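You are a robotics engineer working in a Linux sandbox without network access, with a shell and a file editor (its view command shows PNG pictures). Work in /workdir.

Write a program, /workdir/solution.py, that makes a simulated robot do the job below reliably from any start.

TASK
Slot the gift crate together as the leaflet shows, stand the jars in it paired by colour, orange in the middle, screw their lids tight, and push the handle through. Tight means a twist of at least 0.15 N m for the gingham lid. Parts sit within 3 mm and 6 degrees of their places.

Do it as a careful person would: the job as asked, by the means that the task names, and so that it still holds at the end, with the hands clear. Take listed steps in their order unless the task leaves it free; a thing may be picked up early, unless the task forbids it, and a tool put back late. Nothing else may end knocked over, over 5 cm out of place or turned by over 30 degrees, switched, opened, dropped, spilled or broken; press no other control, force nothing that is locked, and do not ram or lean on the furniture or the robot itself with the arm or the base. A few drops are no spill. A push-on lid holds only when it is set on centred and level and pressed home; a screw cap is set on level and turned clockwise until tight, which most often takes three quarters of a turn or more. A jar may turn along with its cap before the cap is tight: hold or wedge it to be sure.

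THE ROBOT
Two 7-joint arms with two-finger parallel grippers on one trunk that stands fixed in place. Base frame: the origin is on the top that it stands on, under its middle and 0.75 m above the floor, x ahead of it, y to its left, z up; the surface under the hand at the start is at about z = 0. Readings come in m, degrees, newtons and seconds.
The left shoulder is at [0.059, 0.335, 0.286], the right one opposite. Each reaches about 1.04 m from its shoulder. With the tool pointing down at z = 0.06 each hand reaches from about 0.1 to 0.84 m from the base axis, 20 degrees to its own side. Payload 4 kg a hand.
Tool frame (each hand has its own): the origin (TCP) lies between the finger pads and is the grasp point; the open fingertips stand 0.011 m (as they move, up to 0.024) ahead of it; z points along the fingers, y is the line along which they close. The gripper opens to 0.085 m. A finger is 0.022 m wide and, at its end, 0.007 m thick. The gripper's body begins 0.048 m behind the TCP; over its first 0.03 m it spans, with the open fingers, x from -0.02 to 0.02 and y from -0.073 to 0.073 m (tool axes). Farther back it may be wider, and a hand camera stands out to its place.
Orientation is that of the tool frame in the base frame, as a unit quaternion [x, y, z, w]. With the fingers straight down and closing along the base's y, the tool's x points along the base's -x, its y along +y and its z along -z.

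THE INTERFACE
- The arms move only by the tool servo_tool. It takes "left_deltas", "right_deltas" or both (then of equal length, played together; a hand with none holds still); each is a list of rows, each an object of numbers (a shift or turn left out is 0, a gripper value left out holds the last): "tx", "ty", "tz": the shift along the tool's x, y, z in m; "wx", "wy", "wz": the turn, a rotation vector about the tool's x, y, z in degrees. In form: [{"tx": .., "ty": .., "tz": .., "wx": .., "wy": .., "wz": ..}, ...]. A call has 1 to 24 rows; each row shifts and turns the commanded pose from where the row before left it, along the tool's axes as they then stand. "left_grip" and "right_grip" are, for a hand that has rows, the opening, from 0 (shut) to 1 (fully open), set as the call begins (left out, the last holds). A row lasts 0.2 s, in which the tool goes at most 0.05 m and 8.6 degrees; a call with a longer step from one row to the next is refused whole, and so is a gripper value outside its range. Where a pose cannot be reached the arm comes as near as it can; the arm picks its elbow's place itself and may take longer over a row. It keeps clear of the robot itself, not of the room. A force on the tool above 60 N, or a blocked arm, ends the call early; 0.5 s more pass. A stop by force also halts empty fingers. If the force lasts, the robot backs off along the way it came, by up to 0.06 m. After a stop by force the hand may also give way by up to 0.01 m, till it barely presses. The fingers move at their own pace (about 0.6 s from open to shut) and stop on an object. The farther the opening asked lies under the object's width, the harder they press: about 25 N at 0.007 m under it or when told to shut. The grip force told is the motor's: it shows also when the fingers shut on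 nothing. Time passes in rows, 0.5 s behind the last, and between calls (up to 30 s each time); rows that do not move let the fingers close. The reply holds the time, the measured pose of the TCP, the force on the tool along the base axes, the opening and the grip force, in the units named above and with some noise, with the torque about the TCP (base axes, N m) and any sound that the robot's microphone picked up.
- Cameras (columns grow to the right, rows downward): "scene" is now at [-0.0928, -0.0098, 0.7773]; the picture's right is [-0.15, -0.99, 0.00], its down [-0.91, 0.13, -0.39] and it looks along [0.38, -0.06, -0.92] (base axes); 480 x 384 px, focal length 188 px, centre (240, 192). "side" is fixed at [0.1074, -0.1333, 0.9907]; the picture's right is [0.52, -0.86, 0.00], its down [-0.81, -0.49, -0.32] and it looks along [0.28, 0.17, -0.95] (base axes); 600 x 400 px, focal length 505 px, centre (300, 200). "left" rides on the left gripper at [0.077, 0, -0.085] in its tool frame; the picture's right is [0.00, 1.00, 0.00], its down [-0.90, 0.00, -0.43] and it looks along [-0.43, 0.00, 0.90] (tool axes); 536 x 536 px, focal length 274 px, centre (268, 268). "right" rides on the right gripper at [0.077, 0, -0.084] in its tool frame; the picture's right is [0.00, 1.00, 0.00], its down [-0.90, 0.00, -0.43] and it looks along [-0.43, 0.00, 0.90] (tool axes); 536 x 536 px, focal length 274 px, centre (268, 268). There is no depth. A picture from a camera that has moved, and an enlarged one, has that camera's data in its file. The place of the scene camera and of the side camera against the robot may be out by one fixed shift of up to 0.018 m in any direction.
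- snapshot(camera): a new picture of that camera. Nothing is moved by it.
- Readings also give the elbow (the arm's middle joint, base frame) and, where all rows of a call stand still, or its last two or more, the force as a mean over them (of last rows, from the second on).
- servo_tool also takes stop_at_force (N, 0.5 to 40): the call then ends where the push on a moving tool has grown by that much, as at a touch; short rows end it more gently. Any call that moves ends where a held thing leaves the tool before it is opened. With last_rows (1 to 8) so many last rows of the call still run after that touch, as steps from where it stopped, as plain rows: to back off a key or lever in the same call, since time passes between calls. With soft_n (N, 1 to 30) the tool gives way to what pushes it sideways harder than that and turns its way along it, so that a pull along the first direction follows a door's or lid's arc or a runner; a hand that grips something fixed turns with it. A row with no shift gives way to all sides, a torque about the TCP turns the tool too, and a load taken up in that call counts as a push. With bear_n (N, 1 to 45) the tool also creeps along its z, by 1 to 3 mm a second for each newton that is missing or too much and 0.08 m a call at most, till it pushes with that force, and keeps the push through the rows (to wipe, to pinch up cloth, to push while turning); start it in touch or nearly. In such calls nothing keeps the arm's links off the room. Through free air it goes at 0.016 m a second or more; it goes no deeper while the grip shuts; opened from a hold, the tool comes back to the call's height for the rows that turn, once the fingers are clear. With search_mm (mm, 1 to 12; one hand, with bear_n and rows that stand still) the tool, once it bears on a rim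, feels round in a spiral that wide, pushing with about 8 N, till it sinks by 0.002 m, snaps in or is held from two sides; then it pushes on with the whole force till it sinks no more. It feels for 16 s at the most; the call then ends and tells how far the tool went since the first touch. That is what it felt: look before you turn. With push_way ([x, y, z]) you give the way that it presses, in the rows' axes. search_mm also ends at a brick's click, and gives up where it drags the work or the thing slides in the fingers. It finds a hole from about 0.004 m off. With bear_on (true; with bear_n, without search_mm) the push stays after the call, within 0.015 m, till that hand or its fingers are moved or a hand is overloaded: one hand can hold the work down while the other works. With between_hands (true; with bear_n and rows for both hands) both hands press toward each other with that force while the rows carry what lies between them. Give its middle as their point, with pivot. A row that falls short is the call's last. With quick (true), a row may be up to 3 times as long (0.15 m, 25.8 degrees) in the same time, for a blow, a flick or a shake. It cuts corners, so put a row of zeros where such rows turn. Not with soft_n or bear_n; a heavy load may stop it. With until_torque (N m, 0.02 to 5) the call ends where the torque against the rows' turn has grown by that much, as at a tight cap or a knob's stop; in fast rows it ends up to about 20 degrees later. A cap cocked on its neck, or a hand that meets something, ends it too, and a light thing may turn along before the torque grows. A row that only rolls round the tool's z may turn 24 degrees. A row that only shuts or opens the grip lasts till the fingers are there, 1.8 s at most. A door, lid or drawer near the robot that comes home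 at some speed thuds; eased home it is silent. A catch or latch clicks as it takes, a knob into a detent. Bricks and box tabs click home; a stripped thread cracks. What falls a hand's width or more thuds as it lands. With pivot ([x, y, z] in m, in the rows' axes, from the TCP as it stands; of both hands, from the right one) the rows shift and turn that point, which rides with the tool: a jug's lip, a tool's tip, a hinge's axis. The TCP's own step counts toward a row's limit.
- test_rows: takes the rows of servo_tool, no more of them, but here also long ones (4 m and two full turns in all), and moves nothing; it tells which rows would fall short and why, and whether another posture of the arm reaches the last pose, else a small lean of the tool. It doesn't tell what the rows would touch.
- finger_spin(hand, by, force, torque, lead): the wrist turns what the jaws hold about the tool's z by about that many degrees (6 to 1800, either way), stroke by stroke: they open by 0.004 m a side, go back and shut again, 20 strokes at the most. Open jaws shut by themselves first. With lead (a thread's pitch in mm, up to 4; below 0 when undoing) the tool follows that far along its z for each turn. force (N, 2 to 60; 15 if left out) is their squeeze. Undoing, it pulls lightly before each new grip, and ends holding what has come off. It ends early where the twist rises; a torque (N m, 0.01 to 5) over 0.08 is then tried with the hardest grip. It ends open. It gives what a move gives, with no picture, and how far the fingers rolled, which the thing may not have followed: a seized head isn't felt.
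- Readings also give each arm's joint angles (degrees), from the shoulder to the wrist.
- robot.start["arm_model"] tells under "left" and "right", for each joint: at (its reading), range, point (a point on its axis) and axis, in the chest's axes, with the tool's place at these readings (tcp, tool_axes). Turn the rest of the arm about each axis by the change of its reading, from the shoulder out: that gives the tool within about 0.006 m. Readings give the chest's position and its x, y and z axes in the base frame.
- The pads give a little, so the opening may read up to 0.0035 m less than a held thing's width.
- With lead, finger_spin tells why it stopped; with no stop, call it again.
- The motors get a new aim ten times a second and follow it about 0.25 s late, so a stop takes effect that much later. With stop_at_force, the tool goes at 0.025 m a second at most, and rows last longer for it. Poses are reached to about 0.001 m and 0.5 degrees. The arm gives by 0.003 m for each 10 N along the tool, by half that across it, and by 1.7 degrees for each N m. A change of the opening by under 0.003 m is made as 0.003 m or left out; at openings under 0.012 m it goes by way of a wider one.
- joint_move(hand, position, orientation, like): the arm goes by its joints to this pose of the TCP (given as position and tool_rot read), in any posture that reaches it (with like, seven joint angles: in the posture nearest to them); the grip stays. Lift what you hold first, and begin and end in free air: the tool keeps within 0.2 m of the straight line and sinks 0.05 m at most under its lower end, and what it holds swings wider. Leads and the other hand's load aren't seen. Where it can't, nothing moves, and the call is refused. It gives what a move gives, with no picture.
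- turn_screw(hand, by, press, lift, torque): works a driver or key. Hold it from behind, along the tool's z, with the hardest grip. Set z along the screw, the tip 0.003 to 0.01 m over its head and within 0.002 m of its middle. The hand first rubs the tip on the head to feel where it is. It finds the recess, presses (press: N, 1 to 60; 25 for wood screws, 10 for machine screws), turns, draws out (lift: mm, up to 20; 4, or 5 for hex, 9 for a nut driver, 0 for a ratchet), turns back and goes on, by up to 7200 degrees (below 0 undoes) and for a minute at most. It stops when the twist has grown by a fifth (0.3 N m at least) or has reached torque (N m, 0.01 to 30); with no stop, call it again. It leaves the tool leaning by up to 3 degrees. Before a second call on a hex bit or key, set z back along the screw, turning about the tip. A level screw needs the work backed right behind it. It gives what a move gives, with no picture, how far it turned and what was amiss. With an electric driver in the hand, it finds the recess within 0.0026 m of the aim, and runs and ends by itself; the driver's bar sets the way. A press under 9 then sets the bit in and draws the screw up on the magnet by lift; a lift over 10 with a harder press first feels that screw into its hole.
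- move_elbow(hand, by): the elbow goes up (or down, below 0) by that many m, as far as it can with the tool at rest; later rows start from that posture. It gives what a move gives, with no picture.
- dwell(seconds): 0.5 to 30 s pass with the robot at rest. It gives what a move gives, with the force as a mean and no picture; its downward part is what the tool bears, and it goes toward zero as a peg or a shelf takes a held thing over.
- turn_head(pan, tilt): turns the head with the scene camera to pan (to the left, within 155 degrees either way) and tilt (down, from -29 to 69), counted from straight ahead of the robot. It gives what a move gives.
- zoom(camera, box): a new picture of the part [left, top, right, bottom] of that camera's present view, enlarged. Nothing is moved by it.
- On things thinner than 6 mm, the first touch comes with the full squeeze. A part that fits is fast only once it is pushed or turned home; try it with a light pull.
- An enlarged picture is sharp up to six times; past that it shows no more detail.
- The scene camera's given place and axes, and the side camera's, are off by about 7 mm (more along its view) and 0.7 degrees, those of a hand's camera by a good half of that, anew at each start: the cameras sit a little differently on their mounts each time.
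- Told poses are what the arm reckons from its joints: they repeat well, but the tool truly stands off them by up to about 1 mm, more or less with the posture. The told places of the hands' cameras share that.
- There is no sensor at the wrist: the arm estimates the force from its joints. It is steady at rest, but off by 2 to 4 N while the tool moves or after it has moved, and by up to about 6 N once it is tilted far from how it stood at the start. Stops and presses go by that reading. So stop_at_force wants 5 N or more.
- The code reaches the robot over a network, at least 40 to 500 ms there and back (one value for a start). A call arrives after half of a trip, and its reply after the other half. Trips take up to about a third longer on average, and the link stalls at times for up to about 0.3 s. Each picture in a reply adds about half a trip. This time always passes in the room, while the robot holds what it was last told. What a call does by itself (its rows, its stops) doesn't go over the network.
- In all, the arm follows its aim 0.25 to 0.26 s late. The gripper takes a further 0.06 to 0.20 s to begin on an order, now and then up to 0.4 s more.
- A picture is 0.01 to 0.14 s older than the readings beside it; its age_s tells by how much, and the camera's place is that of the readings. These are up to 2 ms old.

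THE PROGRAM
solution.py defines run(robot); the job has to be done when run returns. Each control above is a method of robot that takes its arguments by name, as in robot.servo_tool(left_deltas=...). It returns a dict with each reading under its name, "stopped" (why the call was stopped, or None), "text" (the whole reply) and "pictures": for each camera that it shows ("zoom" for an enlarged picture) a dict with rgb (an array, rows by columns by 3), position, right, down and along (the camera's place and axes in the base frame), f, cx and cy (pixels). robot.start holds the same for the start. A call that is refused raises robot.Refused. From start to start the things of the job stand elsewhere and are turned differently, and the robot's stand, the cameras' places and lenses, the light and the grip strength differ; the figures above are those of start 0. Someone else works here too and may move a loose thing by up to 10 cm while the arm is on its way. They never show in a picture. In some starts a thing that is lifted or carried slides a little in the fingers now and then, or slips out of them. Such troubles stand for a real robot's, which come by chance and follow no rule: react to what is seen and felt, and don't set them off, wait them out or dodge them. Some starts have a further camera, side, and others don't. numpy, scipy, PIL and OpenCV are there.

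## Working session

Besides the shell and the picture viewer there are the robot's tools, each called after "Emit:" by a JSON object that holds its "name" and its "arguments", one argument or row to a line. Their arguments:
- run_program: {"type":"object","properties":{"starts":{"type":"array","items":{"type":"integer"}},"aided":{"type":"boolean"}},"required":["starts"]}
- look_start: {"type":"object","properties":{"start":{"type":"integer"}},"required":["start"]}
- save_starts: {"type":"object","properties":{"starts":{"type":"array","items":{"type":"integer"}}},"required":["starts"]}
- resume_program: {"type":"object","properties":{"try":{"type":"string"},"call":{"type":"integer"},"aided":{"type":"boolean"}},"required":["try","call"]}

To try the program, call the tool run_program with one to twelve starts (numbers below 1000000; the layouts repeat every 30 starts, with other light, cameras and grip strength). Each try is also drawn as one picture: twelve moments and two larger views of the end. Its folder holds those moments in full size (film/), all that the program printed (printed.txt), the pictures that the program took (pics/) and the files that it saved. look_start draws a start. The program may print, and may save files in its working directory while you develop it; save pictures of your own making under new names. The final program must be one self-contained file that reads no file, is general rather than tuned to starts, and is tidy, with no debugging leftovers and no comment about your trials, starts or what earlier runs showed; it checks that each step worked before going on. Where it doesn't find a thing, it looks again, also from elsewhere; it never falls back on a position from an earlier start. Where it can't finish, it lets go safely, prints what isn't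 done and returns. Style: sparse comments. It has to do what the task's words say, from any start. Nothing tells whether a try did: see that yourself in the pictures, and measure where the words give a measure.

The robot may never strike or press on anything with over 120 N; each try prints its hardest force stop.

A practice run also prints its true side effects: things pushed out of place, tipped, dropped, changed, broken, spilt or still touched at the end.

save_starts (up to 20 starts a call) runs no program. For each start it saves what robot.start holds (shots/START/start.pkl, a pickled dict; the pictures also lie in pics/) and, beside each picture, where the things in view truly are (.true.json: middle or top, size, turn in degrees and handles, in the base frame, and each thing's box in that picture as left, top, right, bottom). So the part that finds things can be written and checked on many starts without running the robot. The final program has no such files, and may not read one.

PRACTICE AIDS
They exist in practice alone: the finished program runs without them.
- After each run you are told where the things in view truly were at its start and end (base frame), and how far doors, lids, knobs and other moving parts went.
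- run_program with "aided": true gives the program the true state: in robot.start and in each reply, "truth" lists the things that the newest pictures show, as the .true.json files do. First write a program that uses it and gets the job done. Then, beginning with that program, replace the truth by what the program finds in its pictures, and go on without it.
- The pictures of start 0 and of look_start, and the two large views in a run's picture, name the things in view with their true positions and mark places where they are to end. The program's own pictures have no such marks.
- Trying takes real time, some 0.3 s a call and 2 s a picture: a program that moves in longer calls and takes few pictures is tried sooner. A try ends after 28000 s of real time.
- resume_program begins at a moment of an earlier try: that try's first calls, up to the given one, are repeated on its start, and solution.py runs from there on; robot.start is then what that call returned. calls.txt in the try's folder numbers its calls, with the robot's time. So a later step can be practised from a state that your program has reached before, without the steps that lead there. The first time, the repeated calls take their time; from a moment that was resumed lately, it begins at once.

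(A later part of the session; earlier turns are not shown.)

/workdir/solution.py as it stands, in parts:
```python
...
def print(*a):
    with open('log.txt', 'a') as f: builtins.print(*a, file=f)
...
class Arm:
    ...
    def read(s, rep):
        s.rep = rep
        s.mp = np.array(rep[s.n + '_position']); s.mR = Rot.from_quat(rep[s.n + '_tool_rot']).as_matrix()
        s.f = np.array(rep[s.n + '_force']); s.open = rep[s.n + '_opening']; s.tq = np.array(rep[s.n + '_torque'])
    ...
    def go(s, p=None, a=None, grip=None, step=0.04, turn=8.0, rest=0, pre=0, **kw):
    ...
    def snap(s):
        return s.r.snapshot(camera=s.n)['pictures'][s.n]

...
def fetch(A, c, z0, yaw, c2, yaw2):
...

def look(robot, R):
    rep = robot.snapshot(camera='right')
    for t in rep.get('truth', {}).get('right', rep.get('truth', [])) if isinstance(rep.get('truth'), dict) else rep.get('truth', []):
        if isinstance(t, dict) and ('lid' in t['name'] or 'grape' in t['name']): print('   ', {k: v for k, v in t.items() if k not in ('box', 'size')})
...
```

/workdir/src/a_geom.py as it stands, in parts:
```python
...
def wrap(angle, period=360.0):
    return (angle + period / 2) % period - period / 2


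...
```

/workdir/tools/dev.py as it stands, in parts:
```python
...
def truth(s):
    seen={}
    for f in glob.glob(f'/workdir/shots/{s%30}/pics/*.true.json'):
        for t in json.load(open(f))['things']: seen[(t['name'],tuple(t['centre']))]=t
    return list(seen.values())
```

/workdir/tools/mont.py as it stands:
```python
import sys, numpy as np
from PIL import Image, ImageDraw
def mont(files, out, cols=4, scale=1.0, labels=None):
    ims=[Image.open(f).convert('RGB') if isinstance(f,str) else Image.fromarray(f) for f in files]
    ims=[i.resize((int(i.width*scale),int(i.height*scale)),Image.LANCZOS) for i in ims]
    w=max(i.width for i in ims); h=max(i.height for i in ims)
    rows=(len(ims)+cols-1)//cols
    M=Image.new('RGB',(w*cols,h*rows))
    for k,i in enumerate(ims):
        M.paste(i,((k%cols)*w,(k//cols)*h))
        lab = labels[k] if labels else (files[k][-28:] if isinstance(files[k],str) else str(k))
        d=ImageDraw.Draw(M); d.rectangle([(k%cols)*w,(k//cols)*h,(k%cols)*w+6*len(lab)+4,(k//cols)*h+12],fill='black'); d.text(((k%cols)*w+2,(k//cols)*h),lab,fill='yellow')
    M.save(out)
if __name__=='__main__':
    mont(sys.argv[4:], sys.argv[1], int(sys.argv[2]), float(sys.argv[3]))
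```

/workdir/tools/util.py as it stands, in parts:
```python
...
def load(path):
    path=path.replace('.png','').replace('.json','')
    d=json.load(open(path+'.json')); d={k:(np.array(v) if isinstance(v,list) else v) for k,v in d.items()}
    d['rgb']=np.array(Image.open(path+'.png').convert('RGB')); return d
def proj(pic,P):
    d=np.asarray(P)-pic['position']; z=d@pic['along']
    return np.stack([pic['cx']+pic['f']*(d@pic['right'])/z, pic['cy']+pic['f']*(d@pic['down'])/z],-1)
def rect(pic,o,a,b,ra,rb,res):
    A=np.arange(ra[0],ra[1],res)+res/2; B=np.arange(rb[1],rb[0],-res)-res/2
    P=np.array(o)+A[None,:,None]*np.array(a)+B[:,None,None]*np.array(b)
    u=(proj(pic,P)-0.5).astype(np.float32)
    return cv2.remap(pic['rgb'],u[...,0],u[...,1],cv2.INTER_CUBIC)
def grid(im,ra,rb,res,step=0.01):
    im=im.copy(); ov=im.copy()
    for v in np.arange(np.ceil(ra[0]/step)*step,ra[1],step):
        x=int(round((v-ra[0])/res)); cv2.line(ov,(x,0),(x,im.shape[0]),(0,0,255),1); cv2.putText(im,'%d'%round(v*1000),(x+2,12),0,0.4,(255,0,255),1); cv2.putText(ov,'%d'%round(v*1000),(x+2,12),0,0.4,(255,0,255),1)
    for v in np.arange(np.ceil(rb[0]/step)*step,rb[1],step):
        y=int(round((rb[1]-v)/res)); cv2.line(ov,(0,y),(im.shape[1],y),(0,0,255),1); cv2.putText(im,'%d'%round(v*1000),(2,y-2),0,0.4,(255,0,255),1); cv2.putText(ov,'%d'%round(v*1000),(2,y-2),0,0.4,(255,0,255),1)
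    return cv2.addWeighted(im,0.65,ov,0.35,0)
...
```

Emit:
{"name": "resume_program", "arguments": {
  "try": "runs/007_start4",
  "call": 273,
  "aided": true
}}

```text
start 4: the program ran to its end; ended at 616 s after 63 calls; force stops 0; side effects: none; picture: runs/010_start4/film.png
truly, at the start (base frame, m): crate end middle [0.348, 0.22, 0.072], turned -90.0 degrees; crate side middle [0.515, 0.27, 0.028], turned -90.0 degrees; short divider middle [0.455, 0.07, 0.024], turned -90.0 degrees; crate end middle [0.292, 0.22, 0.072], turned -90.0 degrees; crate side middle [0.463, 0.27, 0.028], turned -90.0 degrees; short divider middle [0.455, -0.07, 0.024], turned -90.0 degrees; long divider middle [0.408, 0.27, 0.024], turned -90.0 degrees; little cherry jam jar middle [0.513, -0.17, 0.035], turned -90.0 degrees; little cherry jam jar middle [0.437, -0.25, 0.035], turned -90.0 degrees; little apricot jam jar middle [0.533, -0.238, 0.035], turned -67.0 degrees; little apricot jam jar middle [0.437, -0.33, 0.035], turned -90.0 degrees; little grape jam jar middle [0.513, -0.33, 0.035], turned -90.0 degrees; little grape jam jar middle [0.437, -0.17, 0.035], turned -90.0 degrees; crate handle middle [0.515, 0.0, 0.023], turned 0.0 degrees; gingham lid middle [0.36, -0.155, 0.015], turned -143.0 degrees; gingham lid middle [0.196, -0.176, 0.006], turned 12.0 degrees
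truly, at the end (base frame, m): crate end middle [0.341, -0.085, 0.073], turned -1.0 degrees; crate side middle [0.397, -0.001, 0.04], turned -90.0 degrees; short divider middle [0.34, -0.027, 0.036], turned 1.0 degrees; crate end middle [0.341, 0.084, 0.073], turned -1.0 degrees; crate side middle [0.284, 0.001, 0.04], turned -90.0 degrees; short divider middle [0.34, 0.029, 0.036], turned 0.0 degrees; long divider middle [0.34, 0.001, 0.036], turned -91.0 degrees; little cherry jam jar middle [0.312, 0.056, 0.047], turned -90.0 degrees; little cherry jam jar middle [0.368, 0.056, 0.047], turned -90.0 degrees; little apricot jam jar middle [0.367, 0.0, 0.047], turned -89.0 degrees; little apricot jam jar middle [0.311, 0.0, 0.047], turned -90.0 degrees; little grape jam jar middle [0.368, -0.055, 0.047], turned -111.0 degrees; little grape jam jar middle [0.312, -0.056, 0.047], turned -90.0 degrees; crate handle middle [0.515, 0.0, 0.023], turned 0.0 degrees; gingham lid middle [0.368, -0.056, 0.071], turned -121.0 degrees; gingham lid middle [0.196, -0.176, 0.006], turned 12.0 degrees
```

```bash
cd /workdir; cat runs/010_start4/log.txt | cut -c1-260 | grep -v '^left\|^chest'
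```

```text
STOP stopped in row 5 (right hand): the torque grew by the amount asked; the commanded pose is now the measured one [ 0.3605 -0.1996  0.2197] [1.8 0.  0.3]
STOP stopped in row 2 (right hand): the torque grew by the amount asked; the commanded pose is now the measured one [ 0.3606 -0.1996  0.2196] [1.9 0.5 0. ]
STOP stopped in row 8 (right hand): the torque grew by the amount asked; the commanded pose is now the measured one [ 0.3606 -0.1996  0.2196] [-0.4 -1.1 -0.3]
STOP stopped in row 3 (right hand): the torque grew by the amount asked; the commanded pose is now the measured one [ 0.3604 -0.1999  0.2198] [ 0.  -0.2 -0.9]
STOP stopped in row 2 (right hand): the torque grew by the amount asked; the commanded pose is now the measured one [ 0.3603 -0.1998  0.2196] [-0.6  0.2  0.4]
STOP stopped in row 4 (right hand): the torque grew by the amount asked; the commanded pose is now the measured one [ 0.3607 -0.1992  0.2196] [-0.2 -0.3  0. ]
0.03 [(False, 8, np.float64(-0.16)), (False, -1, np.float64(-0.01)), (False, 17, np.float64(-0.06)), (False, -3, np.float64(-0.04)), (False, 1, np.float64(-0.09)), (False, -6, np.float64(-0.01))]
STOP stopped in row 2 (right hand): the torque grew by the amount asked; the commanded pose is now the measured one [ 0.3606 -0.1991  0.2194] [ 0.7 -0.7  1.2]
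STOP stopped in row 7 (right hand): the torque grew by the amount asked; the commanded pose is now the measured one [ 0.3607 -0.1987  0.2189] [ 0.9  0.8 -1.2]
STOP stopped in row 5 (right hand): the torque grew by the amount asked; the commanded pose is now the measured one [ 0.3605 -0.1982  0.2188] [ 0.8 -0.8 -1.6]
0.06 [(False, 1, np.float64(-0.16)), (False, -15, np.float64(0.01)), (False, 8, np.float64(-0.03)), (True, -30, np.float64(-0.2)), (True, 30, np.float64(0.04)), (True, -30, np.float64(-0.22))]
STOP stopped in row 6 (right hand): the torque grew by the amount asked; the commanded pose is now the measured one [ 0.3604 -0.1984  0.2188] [0.2 0.6 0.9]
STOP stopped in row 4 (right hand): the torque grew by the amount asked; the commanded pose is now the measured one [ 0.3604 -0.198   0.2186] [ 0.1  0.3 -0.5]
0.1 [(True, 30, np.float64(-0.14)), (False, -14, np.float64(0.02)), (False, 6, np.float64(-0.03)), (True, -30, np.float64(-0.26)), (True, 30, np.float64(-0.07)), (True, -30, np.float64(-0.24))]
STOP stopped in row 10 (right hand): the torque grew by the amount asked; the commanded pose is now the measured one [ 0.3607 -0.1981  0.2182] [0.4 0.2 1.4]
STOP stopped in row 10 (right hand): the torque grew by the amount asked; the commanded pose is now the measured one [ 0.3604 -0.1981  0.218 ] [0.9 0.3 0.1]
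STOP stopped in row 8 (right hand): the torque grew by the amount asked; the commanded pose is now the measured one [ 0.3604 -0.1979  0.2178] [ 0.6 -0.4 -0.1]
STOP stopped in row 4 (right hand): the torque grew by the amount asked; the commanded pose is now the measured one [ 0.3607 -0.1984  0.2179] [1.6 0.4 0.7]
0.15 [(True, 30, np.float64(-0.15)), (False, -24, np.float64(-0.05)), (True, 30, np.float64(-0.13)), (False, -26, np.float64(-0.04)), (False, 16, np.float64(-0.17)), (False, -8, np.float64(-0.04))]
lid gripped t 555.8 [ 0.3602 -0.1546  0.0357] (array([0.2, 0.4, 0.2]), array([0.  , 0.  , 0.21])) F [-0.7  0.   1. ] T [-0.09 -0.03 -0.05] open 0.042 24.7
above t 564.5 [ 0.3676 -0.0565  0.1042] (array([-0.4,  0. ,  0.2]), array([ 0.  , -0.16,  0.16])) F [ 0.4 -0.3  1.3] T [-0.1   0.13 -0.15] open 0.042 24.9
STOP stopped in row 15 (right hand): the force on the tool changed by as much as was asked; the commanded pose now lies on the row's line, as far along as the tool got [ 0.3674 -0.0565  0.094 ] [0.5 0.4 0.9]
down t 568.9 [ 0.3674 -0.0565  0.094 ] (array([-0.6,  0. ,  0. ]), array([ 0.  , -0.16,  0.16])) F [0.5 0.4 0.9] T [-0.16  0.18 -0.13] open 0.042 25.2
    {'name': 'little grape jam jar', 'centre': [0.367, -0.057, 0.047], 'yaw': -90.0, 'tilt': 0, 'foot_top_z': [0.021, 0.073]}
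    {'name': 'little grape jam jar', 'centre': [0.311, -0.056, 0.047], 'yaw': -90.0, 'tilt': 0, 'foot_top_z': [0.021, 0.073]}
    {'name': 'gingham lid', 'centre': [0.367, -0.057, 0.073], 'yaw': 22.0, 'tilt': 0, 'foot_top_z': [0.067, 0.079]}
    {'name': 'gingham lid', 'centre': [0.196, -0.176, 0.006], 'yaw': 12.0, 'tilt': 0, 'foot_top_z': [0.0, 0.011]}
turn 0 -120 t 574.3 [ 0.3689 -0.0553  0.0938] (array([ 0.9,  1.2, -0.2]), array([ 0.23, -0.4 ,  0.41])) F [0.9 0.7 4.3] T [-0.25  0.15 -0.16] open 0.042 24.4
    {'name': 'little grape jam jar', 'centre': [0.368, -0.056, 0.047], 'yaw': -96.0, 'tilt': 0, 'foot_top_z': [0.021, 0.073]}
    {'name': 'little grape jam jar', 'centre': [0.311, -0.056, 0.047], 'yaw': -90.0, 'tilt': 0, 'foot_top_z': [0.021, 0.073]}
    {'name': 'gingham lid', 'centre': [0.368, -0.056, 0.073], 'yaw': -8.0, 'tilt': 0, 'foot_top_z': [0.067, 0.078]}
    {'name': 'gingham lid', 'centre': [0.196, -0.176, 0.006], 'yaw': 12.0, 'tilt': 0, 'foot_top_z': [0.0, 0.011]}
turn 1 -120 t 584.5 [ 0.368  -0.0559  0.0909] (array([ 0. ,  0.6, -2.9]), array([0.26, 0.02, 0.41])) F [-0.2  1.1  5.6] T [-0.37  0.14 -0.17] open 0.0412 24.4
    {'name': 'little grape jam jar', 'centre': [0.368, -0.055, 0.047], 'yaw': -99.0, 'tilt': 0, 'foot_top_z': [0.021, 0.073]}
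    {'name': 'little grape jam jar', 'centre': [0.311, -0.056, 0.047], 'yaw': -90.0, 'tilt': 0, 'foot_top_z': [0.021, 0.073]}
    {'name': 'gingham lid', 'centre': [0.368, -0.055, 0.072], 'yaw': -43.0, 'tilt': 0, 'foot_top_z': [0.067, 0.078]}
    {'name': 'gingham lid', 'centre': [0.196, -0.176, 0.006], 'yaw': 12.0, 'tilt': 0, 'foot_top_z': [0.0, 0.011]}
turn 2 -120 t 594.4 [ 0.3675 -0.0556  0.0892] (array([-0.5,  0.9, -1.7]), array([ 0.37, -0.18,  0.41])) F [0.1 0.4 7.8] T [-0.08  0.26 -0.26] open 0.0412 24.8
    {'name': 'little grape jam jar', 'centre': [0.367, -0.055, 0.047], 'yaw': -100.0, 'tilt': 0, 'foot_top_z': [0.021, 0.073]}
    {'name': 'little grape jam jar', 'centre': [0.311, -0.056, 0.047], 'yaw': -90.0, 'tilt': 0, 'foot_top_z': [0.021, 0.073]}
    {'name': 'gingham lid', 'centre': [0.367, -0.055, 0.072], 'yaw': -77.0, 'tilt': 0, 'foot_top_z': [0.066, 0.077]}
    {'name': 'gingham lid', 'centre': [0.196, -0.176, 0.006], 'yaw': 12.0, 'tilt': 0, 'foot_top_z': [0.0, 0.011]}
turn 3 -120 t 603.4 [ 0.3677 -0.0558  0.0861] (array([-0.3,  0.7, -3.1]), array([0.3 , 0.17, 0.26])) F [ 0.  -0.3  2.3] T [-0.15  0.29 -0.02] open 0.042 24.7
    {'name': 'little grape jam jar', 'centre': [0.368, -0.055, 0.047], 'yaw': -102.0, 'tilt': 0, 'foot_top_z': [0.021, 0.073]}
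    {'name': 'little grape jam jar', 'centre': [0.311, -0.056, 0.047], 'yaw': -90.0, 'tilt': 0, 'foot_top_z': [0.021, 0.073]}
    {'name': 'gingham lid', 'centre': [0.368, -0.055, 0.071], 'yaw': -112.0, 'tilt': 0, 'foot_top_z': [0.066, 0.077]}
    {'name': 'gingham lid', 'centre': [0.196, -0.176, 0.006], 'yaw': 12.0, 'tilt': 0, 'foot_top_z': [0.0, 0.011]}
STOP stopped in row 7 (right hand): the torque grew by the amount asked; the commanded pose is now the measured one [ 0.3683 -0.0546  0.0852] [-0.1  0.4  0.4]
turn 4 -99 t 611.4 [ 0.3683 -0.0546  0.0852] (array([0., 0., 0.]), array([-0.,  0., -0.])) F [-0.1  0.4  0.4] T [ 0.02  0.07 -0.14] open 0.042 24.9
    {'name': 'little grape jam jar', 'centre': [0.368, -0.055, 0.047], 'yaw': -111.0, 'tilt': 0, 'foot_top_z': [0.021, 0.073]}
    {'name': 'little grape jam jar', 'centre': [0.311, -0.056, 0.047], 'yaw': -90.0, 'tilt': 0, 'foot_top_z': [0.021, 0.073]}
    {'name': 'gingham lid', 'centre': [0.368, -0.055, 0.071], 'yaw': -120.0, 'tilt': 0, 'foot_top_z': [0.066, 0.077]}
    {'name': 'gingham lid', 'centre': [0.196, -0.176, 0.006], 'yaw': 12.0, 'tilt': 0, 'foot_top_z': [0.0, 0.011]}
time_s: 611.4
right_position: [0.3683, -0.0546, 0.0852]
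right_tool_rot: [0.758, 0.652, 0.002, 0.0]
right_force: [-0.1, 0.4, 0.4]
right_torque: [0.02, 0.07, -0.14]
right_opening: 0.042
right_gripper_force: 24.9
right_joint angles: [20.0, 36.0, -31.3, 110.0, 27.5, 41.3, 14.0]
right_elbow: [0.2919, -0.252, 0.628]
right joints allow a turn about the tool's z of: [280.0, -200.0]
head pan, tilt: [5.0, 61.0]
stopped in row 7 (right hand): the torque grew by the amount asked; the commanded pose is now the measured one
    {'name': 'little grape jam jar', 'centre': [0.368, -0.055, 0.047], 'yaw': -111.0, 'tilt': 0, 'foot_top_z': [0.021, 0.073]}
    {'name': 'little grape jam jar', 'centre': [0.312, -0.056, 0.047], 'yaw': -90.0, 'tilt': 0, 'foot_top_z': [0.021, 0.073]}
    {'name': 'gingham lid', 'centre': [0.368, -0.056, 0.071], 'yaw': -121.0, 'tilt': 0, 'foot_top_z': [0.066, 0.077]}
    {'name': 'gingham lid', 'centre': [0.196, -0.176, 0.006], 'yaw': 12.0, 'tilt': 0, 'foot_top_z': [0.0, 0.011]}
```

```bash
cd /workdir; python3 - <<'E'
s=open('/workdir/solution.py').read()
i=s.index('def look(robot')
s=s[:i]+'''def tr(rep):
    out = []
    for t in rep.get('truth', []):
        c = np.array(t['centre'])
        if np.hypot(c[0] - 0.368, c[1]) < 0.015 and ('lid' in t['name'] or 'jar' in t['name']): out.append((t['name'][-3:], t['centre'], t['yaw'], t['tilt'], t['foot_top_z']))
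        if 'long' in t['name'] or 'side' in t['name'] and c[0] > 0.36: out.append((t['name'][-4:], t['centre'], t['yaw']))
    return out
def run(robot):
    L, R = Arm(robot, 'left'), Arm(robot, 'right')
    fetch(R, (0.36, -0.155), 0.009, -255, (0.3673, -0.0005), -60)
    for k in range(3):
        for j in range(12):
            R.go([*R.p[:2], R.p[2] - 0.004 * 10 / 360], a=R.a[0] - 10, turn=5, rest=2)
            print(k, R.a[0], R.mp[2], R.f[2], R.tq[2], R.open, tr(R.rep))
        R.snap()
        R.go(grip=0.048); print('open', R.tq[2], tr(R.rep)); R.go(a=-60); R.go(grip=0.0); print('shut', R.tq[2], tr(R.rep))
    R.go(grip=0.048); R.go([*R.p[:2], 0.2]); R.snap()
'''
open('/workdir/solution.py','w').write(s)
E
```

```text
(no output)
```

Emit:
{"name": "resume_program", "arguments": {
  "try": "runs/007_start4",
  "call": 273,
  "aided": true
}}

```text
start 4: the program ran to its end; ended at 600 s after 63 calls; force stops 0; side effects: none; picture: runs/011_start4/film.png
truly, at the start (base frame, m): crate end middle [0.348, 0.22, 0.072], turned -90.0 degrees; crate side middle [0.515, 0.27, 0.028], turned -90.0 degrees; short divider middle [0.455, 0.07, 0.024], turned -90.0 degrees; crate end middle [0.292, 0.22, 0.072], turned -90.0 degrees; crate side middle [0.463, 0.27, 0.028], turned -90.0 degrees; short divider middle [0.455, -0.07, 0.024], turned -90.0 degrees; long divider middle [0.408, 0.27, 0.024], turned -90.0 degrees; little cherry jam jar middle [0.513, -0.17, 0.035], turned -90.0 degrees; little cherry jam jar middle [0.437, -0.25, 0.035], turned -90.0 degrees; little apricot jam jar middle [0.533, -0.238, 0.035], turned -67.0 degrees; little apricot jam jar middle [0.437, -0.33, 0.035], turned -90.0 degrees; little grape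 jam jar middle [0.513, -0.33, 0.035], turned -90.0 degrees; little grape jam jar middle [0.437, -0.17, 0.035], turned -90.0 degrees; crate handle middle [0.515, 0.0, 0.023], turned 0.0 degrees; gingham lid middle [0.36, -0.155, 0.015], turned -143.0 degrees; gingham lid middle [0.196, -0.176, 0.006], turned 12.0 degrees
truly, at the end (base frame, m): crate end middle [0.339, -0.084, 0.073], turned 0.0 degrees; crate side middle [0.397, 0.0, 0.041], turned -91.0 degrees; short divider middle [0.339, -0.028, 0.037], turned -3.0 degrees; crate end middle [0.342, 0.084, 0.074], turned 0.0 degrees; crate side middle [0.284, 0.0, 0.041], turned -91.0 degrees; short divider middle [0.339, 0.028, 0.037], turned 2.0 degrees; long divider middle [0.338, 0.0, 0.036], turned -91.0 degrees; little cherry jam jar middle [0.312, 0.056, 0.047], turned -90.0 degrees; little cherry jam jar middle [0.368, 0.056, 0.047], turned -90.0 degrees; little apricot jam jar middle [0.367, 0.0, 0.047], turned -115.0 degrees; little apricot jam jar middle [0.311, 0.001, 0.047], turned -91.0 degrees; little grape jam jar middle [0.368, -0.057, 0.047], turned -91.0 degrees; little grape jam jar middle [0.311, -0.056, 0.047], turned -91.0 degrees; crate handle middle [0.515, 0.0, 0.023], turned 0.0 degrees; gingham lid middle [0.367, 0.0, 0.071], turned -154.0 degrees; gingham lid middle [0.196, -0.176, 0.006], turned 12.0 degrees
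```

```bash
cd /workdir; cat runs/011_start4/log.txt | cut -c1-260 | tr -d "'()," | sed 's/\[0\./[./g; s/ 0\./ ./g'
```

```text
lid gripped t 499.9 [ .3601 -0.1558  .035 ] array[ .1 -0.8 -0.5] array[-0.16 -0.02 -0.21] F [1.2 .2 .6] T [-0.15  .25 -0.16] open .042 24.9
above t 510.3 [ .3672 -0.0007  .1028] array[-0.1 -0.2 -1.2] array[-0.31 -0.08 -0.1 ] F [.3 .1 .3] T [-0.1   .02 -0.14] open .042 24.5
STOP stopped in row 13 right hand: the force on the tool changed by as much as was asked; the commanded pose now lies on the rows line as far along as the tool got [ .3678 -0.0008  .0938] [ 1.  -0.9  .5]
down t 514.2 [ .3678 -0.0008  .0938] array[ .5 -0.3  . ] array[-0.21 -0.14 -0.26] F [ 1.  -0.9  .5] T [ .16  .15 -0.2 ] open .042 24.5
0 -70.0 .0936 .2 -0.21 .042 [side [.396 -0.001 .04] -90.0 ider [.339 -0.001 .036] -90.0 jar [.367 -0.002 .047] -100.0 1 [.021 .074] lid [.367 -0.002 .073] 42.0 1 [.067 .08]]
0 -80.0 .0935 .6 -0.01 .042 [side [.396 -0.001 .04] -90.0 ider [.338 -0.001 .036] -90.0 jar [.367 -0.002 .047] -106.0 1 [.021 .074] lid [.368 -0.002 .073] 32.0 1 [.067 .079]]
0 -90.0 .0933 1.2 .03 .042 [side [.396 -0.001 .04] -90.0 ider [.338 -0.001 .036] -90.0 jar [.367 -0.002 .047] -106.0 1 [.021 .074] lid [.368 -0.002 .073] 21.0 1 [.067 .079]]
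0 -100.0 .0932 -0.3 .01 .042 [side [.396 -0.001 .04] -90.0 ider [.338 -0.001 .036] -90.0 jar [.367 -0.002 .047] -106.0 1 [.021 .074] lid [.367 -0.002 .073] 12.0 1 [.067 .079]]
0 -110.0 .093 -0.3 .09 .042 [side [.396 -0.001 .04] -90.0 ider [.338 -0.001 .036] -90.0 jar [.367 -0.002 .047] -107.0 1 [.021 .074] lid [.367 -0.002 .073] 2.0 1 [.067 .079]]
0 -120.0 .0928 -0.4 -0.04 .042 [side [.396 -0.001 .04] -90.0 ider [.338 -0.001 .036] -90.0 jar [.367 -0.002 .047] -107.0 1 [.021 .074] lid [.367 -0.002 .073] -8.0 1 [.067 .079]]
0 -130.0 .0927 2.1 .0 .042 [side [.396 -0.001 .04] -90.0 ider [.338 -0.001 .036] -90.0 jar [.367 -0.002 .047] -108.0 1 [.021 .074] lid [.367 -0.002 .073] -18.0 1 [.067 .078]]
0 -140.0 .0927 .5 -0.05 .042 [side [.396 -0.001 .04] -90.0 ider [.338 -0.001 .036] -90.0 jar [.367 -0.002 .047] -108.0 1 [.021 .074] lid [.367 -0.002 .072] -28.0 1 [.067 .078]]
0 -150.0 .0926 1.6 -0.01 .042 [side [.396 -0.001 .04] -90.0 ider [.338 -0.001 .036] -90.0 jar [.367 -0.002 .047] -108.0 1 [.021 .074] lid [.367 -0.002 .072] -38.0 1 [.066 .078]]
0 -160.0 .0924 2.1 -0.08 .042 [side [.396 -0.001 .04] -90.0 ider [.338 -0.001 .036] -90.0 jar [.367 -0.002 .047] -108.0 1 [.021 .074] lid [.367 -0.002 .072] -48.0 1 [.066 .078]]
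0 -170.0 .0922 2.5 -0.08 .042 [side [.396 -0.001 .04] -90.0 ider [.338 -0.001 .036] -90.0 jar [.367 -0.001 .047] -108.0 1 [.021 .073] lid [.367 -0.002 .072] -59.0 1 [.066 .078]]
0 -180.0 .0918 2.6 .02 .042 [side [.396 -0.001 .04] -90.0 ider [.338 -0.001 .036] -90.0 jar [.367 -0.001 .047] -108.0 0 [.021 .073] lid [.367 -0.001 .072] -68.0 0 [.066 .077]]
open .03 [side [.396 -0.001 .04] -90.0 ider [.338 -0.001 .036] -90.0 jar [.367 -0.001 .047] -108.0 0 [.021 .073] lid [.367 -0.001 .072] -69.0 0 [.066 .077]]
shut .02 [side [.396 -0.001 .04] -90.0 ider [.338 -0.001 .036] -90.0 jar [.367 -0.001 .047] -108.0 0 [.021 .073] lid [.367 -0.001 .072] -69.0 0 [.066 .077]]
1 -70.0 .0915 -0.9 .01 .042 [side [.396 -0.001 .04] -90.0 ider [.338 -0.001 .036] -90.0 jar [.367 -0.001 .047] -108.0 0 [.021 .073] lid [.367 -0.001 .071] -78.0 0 [.066 .077]]
1 -80.0 .0914 2.5 .05 .042 [side [.396 -0.001 .04] -90.0 ider [.338 .0 .036] -90.0 jar [.367 -0.001 .047] -108.0 0 [.021 .073] lid [.367 -0.001 .071] -89.0 0 [.066 .077]]
1 -90.0 .0911 2.4 .04 .042 [side [.396 -0.001 .04] -90.0 ider [.338 .0 .036] -90.0 jar [.367 -0.001 .047] -108.0 0 [.021 .073] lid [.367 -0.001 .071] -99.0 0 [.066 .077]]
1 -100.0 .091 3.1 -0.01 .042 [side [.396 -0.001 .04] -90.0 ider [.338 .0 .036] -90.0 jar [.367 -0.001 .047] -108.0 0 [.021 .073] lid [.367 -0.001 .071] -109.0 0 [.065 .077]]
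1 -110.0 .0908 2.7 -0.13 .042 [side [.396 -0.001 .04] -90.0 ider [.338 .0 .036] -90.0 jar [.367 -0.001 .047] -108.0 0 [.021 .073] lid [.367 -0.001 .071] -118.0 0 [.065 .076]]
1 -120.0 .0907 2.9 -0.04 .042 [side [.396 -0.001 .04] -90.0 ider [.338 .0 .036] -90.0 jar [.367 -0.001 .047] -109.0 0 [.021 .073] lid [.367 -0.001 .071] -129.0 0 [.065 .076]]
1 -130.0 .0906 3.3 .05 .042 [side [.397 -0.001 .04] -90.0 ider [.338 .0 .036] -90.0 jar [.367 .0 .047] -111.0 0 [.021 .073] lid [.367 .0 .071] -138.0 0 [.065 .076]]
1 -140.0 .0907 2.3 .01 .042 [side [.397 -0.001 .04] -90.0 ider [.338 .0 .036] -90.0 jar [.367 .0 .047] -113.0 0 [.021 .073] lid [.367 .0 .071] -148.0 0 [.065 .076]]
1 -150.0 .0904 2.4 .06 .042 [side [.397 -0.002 .04] -90.0 ider [.338 .001 .036] -90.0 jar [.367 .0 .047] -116.0 0 [.021 .073] lid [.367 .0 .071] -155.0 0 [.065 .076]]
1 -160.0 .0897 1.3 .04 .042 [side [.397 -0.002 .04] -90.0 ider [.338 .0 .036] -90.0 jar [.367 .0 .047] -116.0 0 [.021 .073] lid [.367 .0 .071] -155.0 0 [.065 .076]]
1 -170.0 .0894 .8 .1 .0412 [side [.397 -0.002 .04] -90.0 ider [.338 .0 .036] -90.0 jar [.367 -0.001 .047] -116.0 0 [.021 .073] lid [.367 -0.001 .071] -155.0 0 [.065 .076]]
1 -180.0 .0893 -0.6 .33 .042 [side [.397 -0.002 .04] -90.0 ider [.338 .001 .036] -90.0 jar [.367 .0 .047] -117.0 1 [.021 .074] lid [.367 -0.001 .071] -156.0 1 [.065 .077]]
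open -0.09 [side [.397 -0.001 .04] -90.0 ider [.338 .0 .036] -90.0 jar [.367 .0 .047] -116.0 1 [.021 .074] lid [.367 -0.001 .071] -154.0 1 [.065 .077]]
shut .01 [side [.397 -0.001 .04] -90.0 ider [.338 .0 .036] -91.0 jar [.367 .0 .047] -115.0 1 [.021 .074] lid [.367 .0 .071] -154.0 1 [.065 .077]]
2 -70.0 .0886 1.4 .0 .0424 [side [.397 -0.001 .04] -90.0 ider [.338 .0 .036] -90.0 jar [.367 .0 .047] -117.0 1 [.021 .074] lid [.367 .0 .071] -156.0 1 [.065 .077]]
2 -80.0 .0887 .5 .12 .0412 [side [.397 -0.001 .04] -90.0 ider [.338 .0 .036] -90.0 jar [.367 .0 .047] -117.0 1 [.021 .074] lid [.367 .0 .071] -156.0 1 [.065 .077]]
2 -90.0 .0885 -0.5 .22 .042 [side [.397 -0.002 .04] -90.0 ider [.338 .001 .036] -91.0 jar [.367 .0 .047] -118.0 1 [.021 .074] lid [.367 .0 .071] -157.0 1 [.065 .077]]
2 -100.0 .0884 .2 .13 .0424 [side [.397 -0.001 .04] -90.0 ider [.338 .001 .036] -91.0 jar [.367 .0 .047] -118.0 1 [.021 .074] lid [.367 .0 .071] -157.0 1 [.065 .077]]
2 -110.0 .0883 -0.4 .07 .0412 [side [.397 -0.001 .04] -90.0 ider [.338 .0 .036] -90.0 jar [.368 .0 .047] -117.0 1 [.021 .074] lid [.367 .0 .071] -156.0 1 [.065 .077]]
2 -120.0 .0881 -0.5 .34 .042 [side [.397 -0.002 .04] -91.0 ider [.338 .001 .036] -91.0 jar [.367 .0 .047] -119.0 1 [.021 .074] lid [.367 .0 .071] -158.0 1 [.065 .077]]
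2 -130.0 .088 -0.2 .18 .0424 [side [.397 -0.002 .04] -91.0 ider [.338 .001 .037] -91.0 jar [.368 .0 .047] -119.0 1 [.021 .074] lid [.367 .0 .071] -157.0 1 [.065 .077]]
2 -140.0 .088 -0.2 -0.01 .0412 [side [.397 -0.001 .04] -91.0 ider [.338 .0 .037] -91.0 jar [.368 -0.001 .047] -117.0 1 [.021 .074] lid [.367 -0.001 .071] -156.0 1 [.065 .077]]
2 -150.0 .0878 2.1 .34 .042 [side [.397 -0.002 .04] -91.0 ider [.338 .001 .037] -91.0 jar [.368 -0.001 .047] -119.0 1 [.021 .073] lid [.367 -0.001 .071] -158.0 1 [.065 .076]]
2 -160.0 .0874 .7 .17 .0424 [side [.397 -0.002 .041] -91.0 ider [.338 .001 .037] -91.0 jar [.367 -0.001 .047] -119.0 1 [.021 .074] lid [.367 -0.001 .071] -158.0 1 [.065 .077]]
2 -170.0 .0875 2.2 -0.04 .0412 [side [.397 -0.001 .041] -91.0 ider [.338 .0 .036] -91.0 jar [.367 -0.001 .048] -118.0 1 [.021 .074] lid [.367 -0.001 .071] -157.0 1 [.065 .077]]
2 -180.0 .0873 2.6 .31 .042 [side [.397 -0.002 .041] -91.0 ider [.338 .001 .037] -91.0 jar [.367 -0.001 .048] -119.0 1 [.021 .074] lid [.367 -0.001 .071] -158.0 1 [.065 .077]]
open -0.06 [side [.397 .0 .041] -91.0 ider [.338 .0 .036] -91.0 jar [.367 .0 .048] -116.0 2 [.021 .074] lid [.367 .0 .071] -154.0 2 [.065 .077]]
shut -0.23 [side [.397 .0 .041] -91.0 ider [.338 .0 .036] -91.0 jar [.367 .0 .047] -115.0 1 [.021 .074] lid [.367 .0 .071] -154.0 1 [.065 .077]]
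```

```bash
cd /workdir; ls runs/006_start13/pics | grep png | tr '\n' ' '; sed -n '/def run/,$p' runs/006_start13/solution.py; python3 tools/mont.py v/m.png 4 0.8 $(ls runs/006_start13/pics/*_left.png | sed -n 2,5p) $(ls runs/006_start13/pics/*_right.png | sed -n 2,5p)
```

```text
000_left.png 000_right.png 000_scene.png 000_side.png 005_left.png 008_left.png 010_left.png 013_left.png 015_left.png 018_left.png 020_left.png 023_left.png 025_left.png 030_right.png 032_right.png 035_right.png 037_right.png 040_right.png 042_right.png 045_right.png 047_right.png 050_right.png def run(robot):
    L, R = Arm(robot, 'left'), Arm(robot, 'right')
    t = [t for t in robot.start['truth'] if t['name'] == 'crate handle']
    dx = t[0]['centre'][0] - 0.515 if t else 0
    for A in (L, R):
        A.go([0.42, 0.42 * A.side, 0.33], 60 * A.side, grip=0.085)
    for A in (L, R):
        s = A.side
        for p, a in [([0.42, 0.33 * s, 0.30], (90 * s, 15)), ([0.40, 0.10 * s, 0.30], (90 * s, 15)), ([0.45, 0.15 * s, 0.30], (180 * s, 10)), ([0.24, 0.12 * s, 0.28], (180 * s, 10))]:
            A.go(p, a, rest=2)
            print(A.n, p, a, A.err(), A.rep[A.n + '_joint angles'], A.rep[A.n + '_elbow'])
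            A.snap()
        for yaw, pitch, dist in [(270, 0, 0.25), (180, -15, 0.26), (180, 25, 0.30), (90, 0, 0.25), (10, 0, 0.25)]:
            p = A.view([0.34 + dx, 0, 0.021], dist, yaw * s, pitch, -15)
            A.go(p, (yaw * s, pitch), rest=2)
            print(A.n, p.round(3), yaw, pitch, A.err(), A.rep[A.n + '_joint angles'], A.rep[A.n + '_elbow'])
            A.snap()
        A.go([0.42, 0.1 * s, 0.3], 40 * s)
        A.go([0.42, 0.42 * s, 0.33], 60 * s)
```

View /workdir/v/m.png

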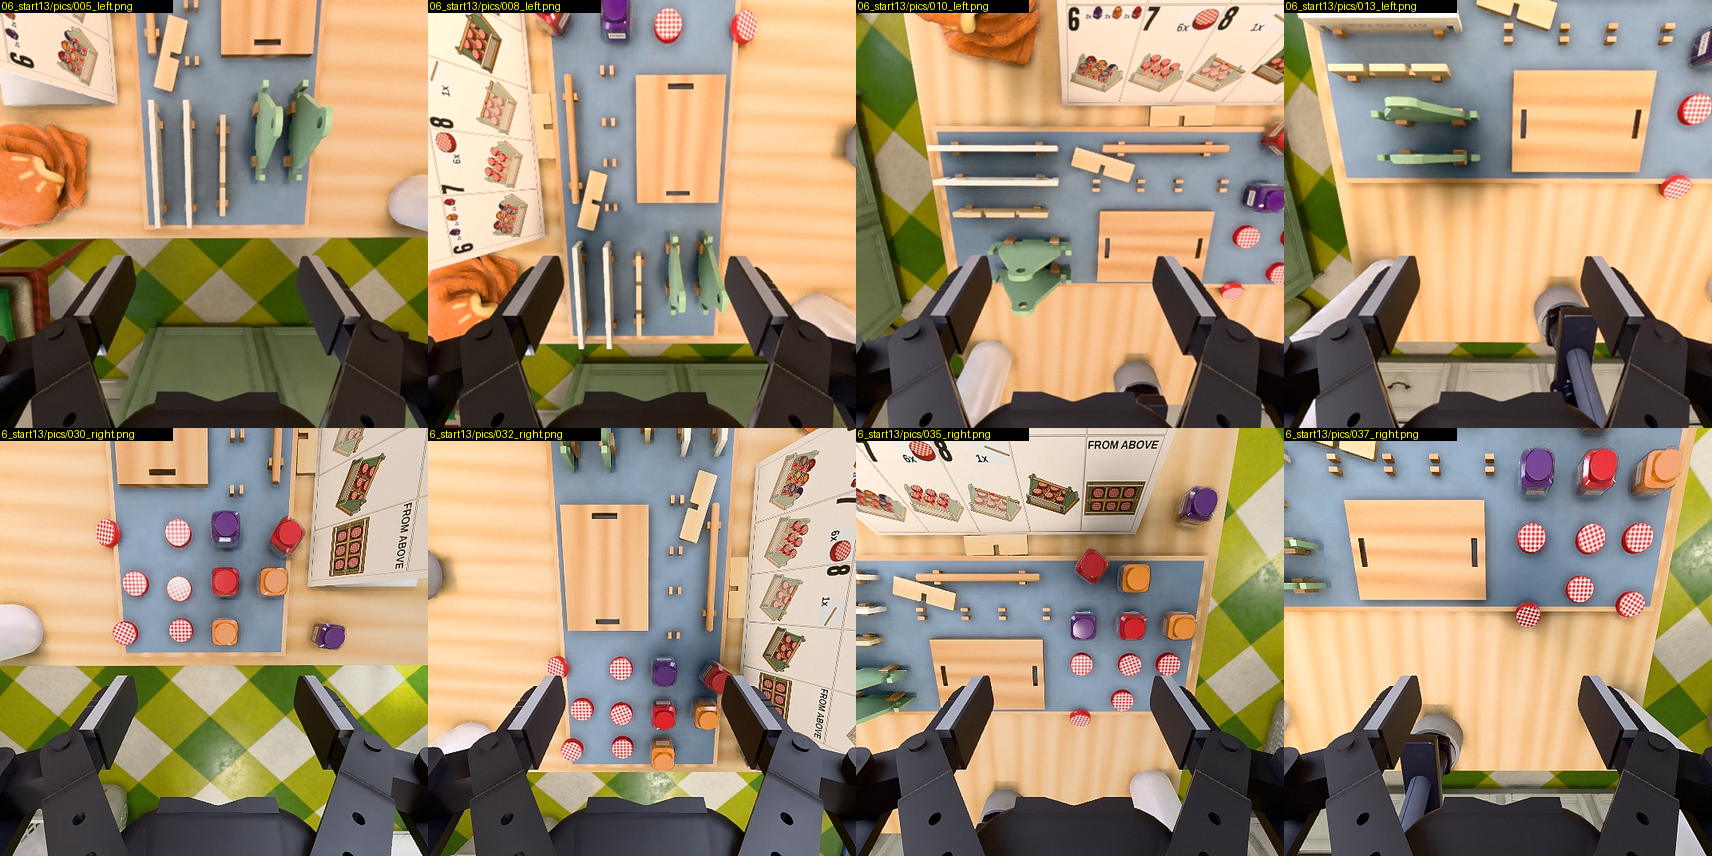

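```bash
cd /workdir; python3 - <<'E'
import sys; sys.path.insert(0,'tools')
from dev import *
from util import rect, grid
for s in (0,12,13,19,27):
    for t in truth(s):
        if 'divider' in t['name']: print(s, t['name'], t['centre'], t['yaw'], t['tilt'], t['size'], t['foot_top_z'])
ims=[]
for s,f,c in [(13,'010_left',(0.566,-0.028)),(13,'035_right',(0.566,-0.028)),(19,'010_left',(0.565,0.172)),(19,'005_left',(0.565,0.172)),(0,'010_left',(0.568,-0.056)),(0,'005_left',(0.224,0.283))]:
    pic=load(f'runs/006_start{s}/pics/{f}')
    ra=(-c[1]-0.1,-c[1]+0.1); rb=(c[0]-0.07,c[0]+0.07)
    ims.append(grid(rect(pic,[0,0,0.008],[0,-1,0],[1,0,0],ra,rb,0.00033),ra,rb,0.00033,0.02))
mont(ims,'v/m.png',3)
# leaflet slope by plane sweep
a,b=load('runs/006_start13/pics/010_left'),load('runs/006_start13/pics/035_right')
best=[]
for sl in range(30,80,3):
  for x0 in np.arange(0.56,0.62,0.003):
    u=[np.cos(np.radians(sl)),0,np.sin(np.radians(sl))]
    A=cv2.GaussianBlur(rect(a,[x0,0,0],[0,-1,0],u,(-0.05,0.1),(0.01,0.07),0.001).astype(np.float32).mean(2),(0,0),2)
    B=cv2.GaussianBlur(rect(b,[x0,0,0],[0,-1,0],u,(-0.05,0.1),(0.01,0.07),0.001).astype(np.float32).mean(2),(0,0),2)
    best.append((np.corrcoef(A.ravel(),B.ravel())[0,1],sl,x0))
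print(sorted(best)[-5:])
E
```

```text
0 short divider [0.21, 0.05, 0.015] -120.0 0 [0.102, 0.008, 0.03] [0.0, 0.03]
0 short divider [0.568, -0.056, 0.004] -87.0 90 [0.102, 0.008, 0.03] [0.0, 0.008]
0 long divider [0.224, 0.283, 0.009] -76.0 99 [0.158, 0.008, 0.03] [0.0, 0.018]
12 short divider [0.455, 0.07, 0.024] -90.0 0 [0.102, 0.008, 0.03] [0.009, 0.039]
12 short divider [0.568, -0.074, 0.004] -92.0 90 [0.102, 0.008, 0.03] [0.0, 0.008]
12 long divider [0.408, 0.27, 0.024] -90.0 0 [0.158, 0.008, 0.03] [0.009, 0.039]
13 short divider [0.489, 0.098, 0.013] 74.0 90 [0.102, 0.008, 0.03] [0.009, 0.017]
13 short divider [0.566, -0.028, 0.004] -89.0 90 [0.102, 0.008, 0.03] [0.0, 0.008]
13 long divider [0.408, 0.27, 0.024] -90.0 0 [0.158, 0.008, 0.03] [0.009, 0.039]
19 short divider [0.565, 0.172, 0.008] 90.0 74 [0.102, 0.008, 0.03] [0.0, 0.016]
19 short divider [0.46, -0.056, 0.024] -131.0 0 [0.102, 0.008, 0.03] [0.009, 0.039]
19 long divider [0.408, 0.27, 0.024] -90.0 0 [0.158, 0.008, 0.03] [0.009, 0.039]
27 short divider [0.215, 0.156, 0.02] -33.0 7 [0.102, 0.008, 0.03] [0.0, 0.04]
27 short divider [0.564, -0.093, 0.015] -86.0 0 [0.102, 0.008, 0.03] [0.0, 0.03]
27 long divider [0.408, 0.27, 0.024] -90.0 0 [0.158, 0.008, 0.03] [0.009, 0.039]
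[(np.float64(0.9249596869215123), 57, np.float64(0.5750000000000001)), (np.float64(0.926383288370119), 60, np.float64(0.5780000000000001)), (np.float64(0.9270020946066567), 69, np.float64(0.5870000000000001)), (np.float64(0.9311797898246577), 63, np.float64(0.5810000000000001)), (np.float64(0.9339306757763024), 66, np.float64(0.5840000000000001))]
```

View /workdir/v/m.png

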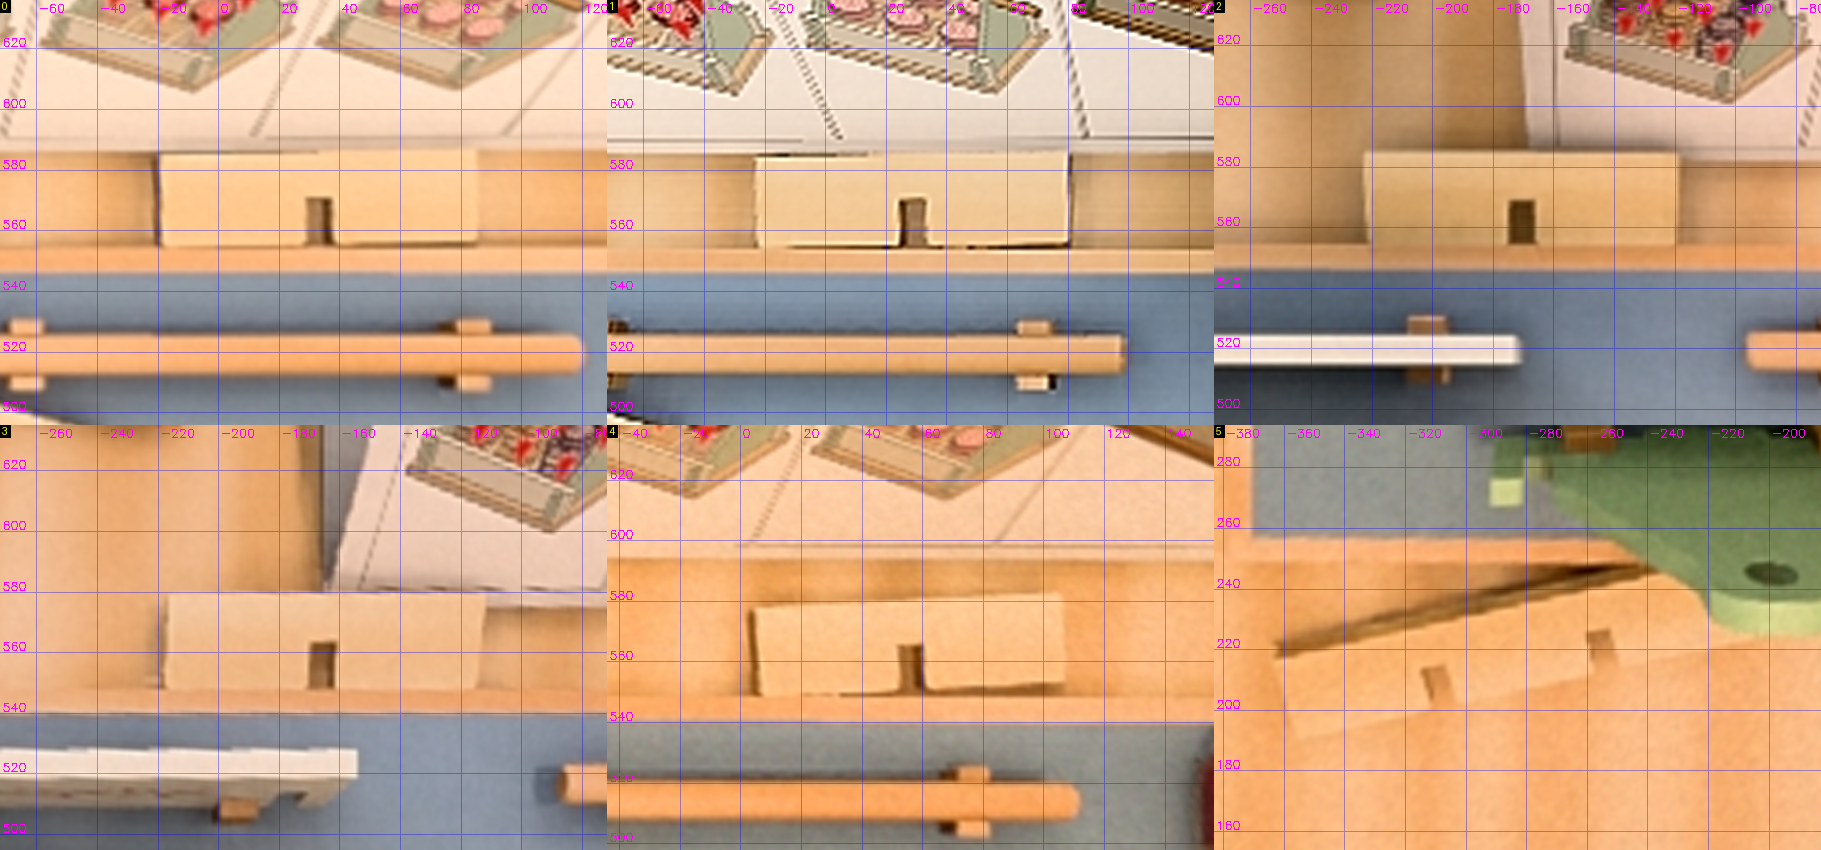

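```bash
cd /workdir; cat > tools/colstat.py <<'E'
import sys; sys.path.insert(0,'tools')
from dev import *
from util import proj
import collections
rows=collections.defaultdict(list); ims=[]
for s in range(40):
    for cam in ('left','right'):
        f=f'shots/{s}/pics/000_{cam}'
        pic=load(f); T=json.load(open(f+'.true.json'))['things']
        rgb=cv2.GaussianBlur(pic['rgb'].astype(np.float32),(0,0),1.2)
        if s%2==0 and cam=='right': ims.append(pic['rgb'])
        for t in T:
            c=np.array(t['centre'])
            if 'jar' in t['name']: c=c+[0,0,0.015]
            if 'crate end' in t['name']: c=c+[0,0,0.01]
            u=proj(pic,c)
            if not(8<u[0]<528 and 8<u[1]<300): continue
            rows[t['name']].append(rgb[int(u[1]),int(u[0])])
        dx=-0.1 if s%30==14 else 0
        for n,p in [('mat',(0.40+dx,0.135,0.009)),('mat',(0.40+dx,-0.12,0.009)),('table',(0.2+dx,0.1,0)),('table',(0.2+dx,-0.1,0)),('base',(0.34+dx,0.03,0.021))]:
            u=proj(pic,p)
            if 8<u[0]<528 and 8<u[1]<300: rows[n].append(rgb[int(u[1]),int(u[0])])
for n,v in rows.items():
    v=np.array(v); hsv=cv2.cvtColor(v[None]/255,cv2.COLOR_RGB2HSV)[0]; h=hsv[:,0]
    if 'cherry' in n or 'lid' in n: h=wrap(h)
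    q=lambda a:np.percentile(a,[3,20,50,80,97]).round(2)
    print(f'{n:24s}{len(v):4d} H',q(h),'S',q(hsv[:,1]),'V',q(hsv[:,2]))
mont(ims,'v/m.png',5,0.6)
E
python3 tools/colstat.py
```

```text
crate end                 77 H [ 67.34  80.4   89.45 101.64 116.17] S [0.18 0.23 0.27 0.31 0.41] V [0.39 0.46 0.62 0.81 0.94]
crate side                80 H [30.65 35.78 38.91 45.41 55.24] S [0.12 0.18 0.28 0.39 0.49] V [0.32 0.4  0.53 0.79 0.95]
short divider            124 H [30.31 33.21 35.75 40.08 55.63] S [0.16 0.27 0.34 0.49 0.71] V [0.36 0.53 0.81 0.94 0.99]
little cherry jam jar    114 H [-3.87 -1.11  0.76  2.15  2.85] S [0.66 0.74 0.79 0.86 0.91] V [0.65 0.84 0.9  0.98 1.  ]
crate handle              79 H [25.01 27.78 29.47 30.99 35.12] S [0.26 0.47 0.54 0.6  0.66] V [0.61 0.75 0.87 0.95 1.  ]
mat                      131 H [ 35.16 188.54 196.84 204.46 213.82] S [0.04 0.06 0.11 0.17 0.26] V [0.44 0.55 0.6  0.67 0.78]
base                      69 H [26.03 27.78 29.06 30.61 32.8 ] S [0.47 0.52 0.57 0.61 0.65] V [0.78 0.87 0.92 0.99 1.  ]
little apricot jam jar    82 H [20.41 21.92 23.76 26.33 29.72] S [0.45 0.5  0.57 0.67 0.86] V [0.82 0.94 0.97 1.   1.  ]
little grape jam jar      99 H [279.57 286.84 292.68 298.01 303.42] S [0.36 0.45 0.51 0.6  0.65] V [0.34 0.41 0.47 0.52 0.59]
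gingham lid               81 H [ 2.13  6.11  8.54 13.12 30.68] S [0.06 0.17 0.29 0.37 0.45] V [0.84 0.91 0.96 0.98 1.  ]
long divider              37 H [31.43 33.31 36.42 41.89 44.51] S [0.26 0.3  0.36 0.42 0.57] V [0.38 0.61 0.85 0.95 0.99]
table                     16 H [23.24 28.55 30.26 34.36 36.47] S [0.35 0.38 0.4  0.46 0.51] V [0.84 0.89 0.97 1.   1.  ]
```

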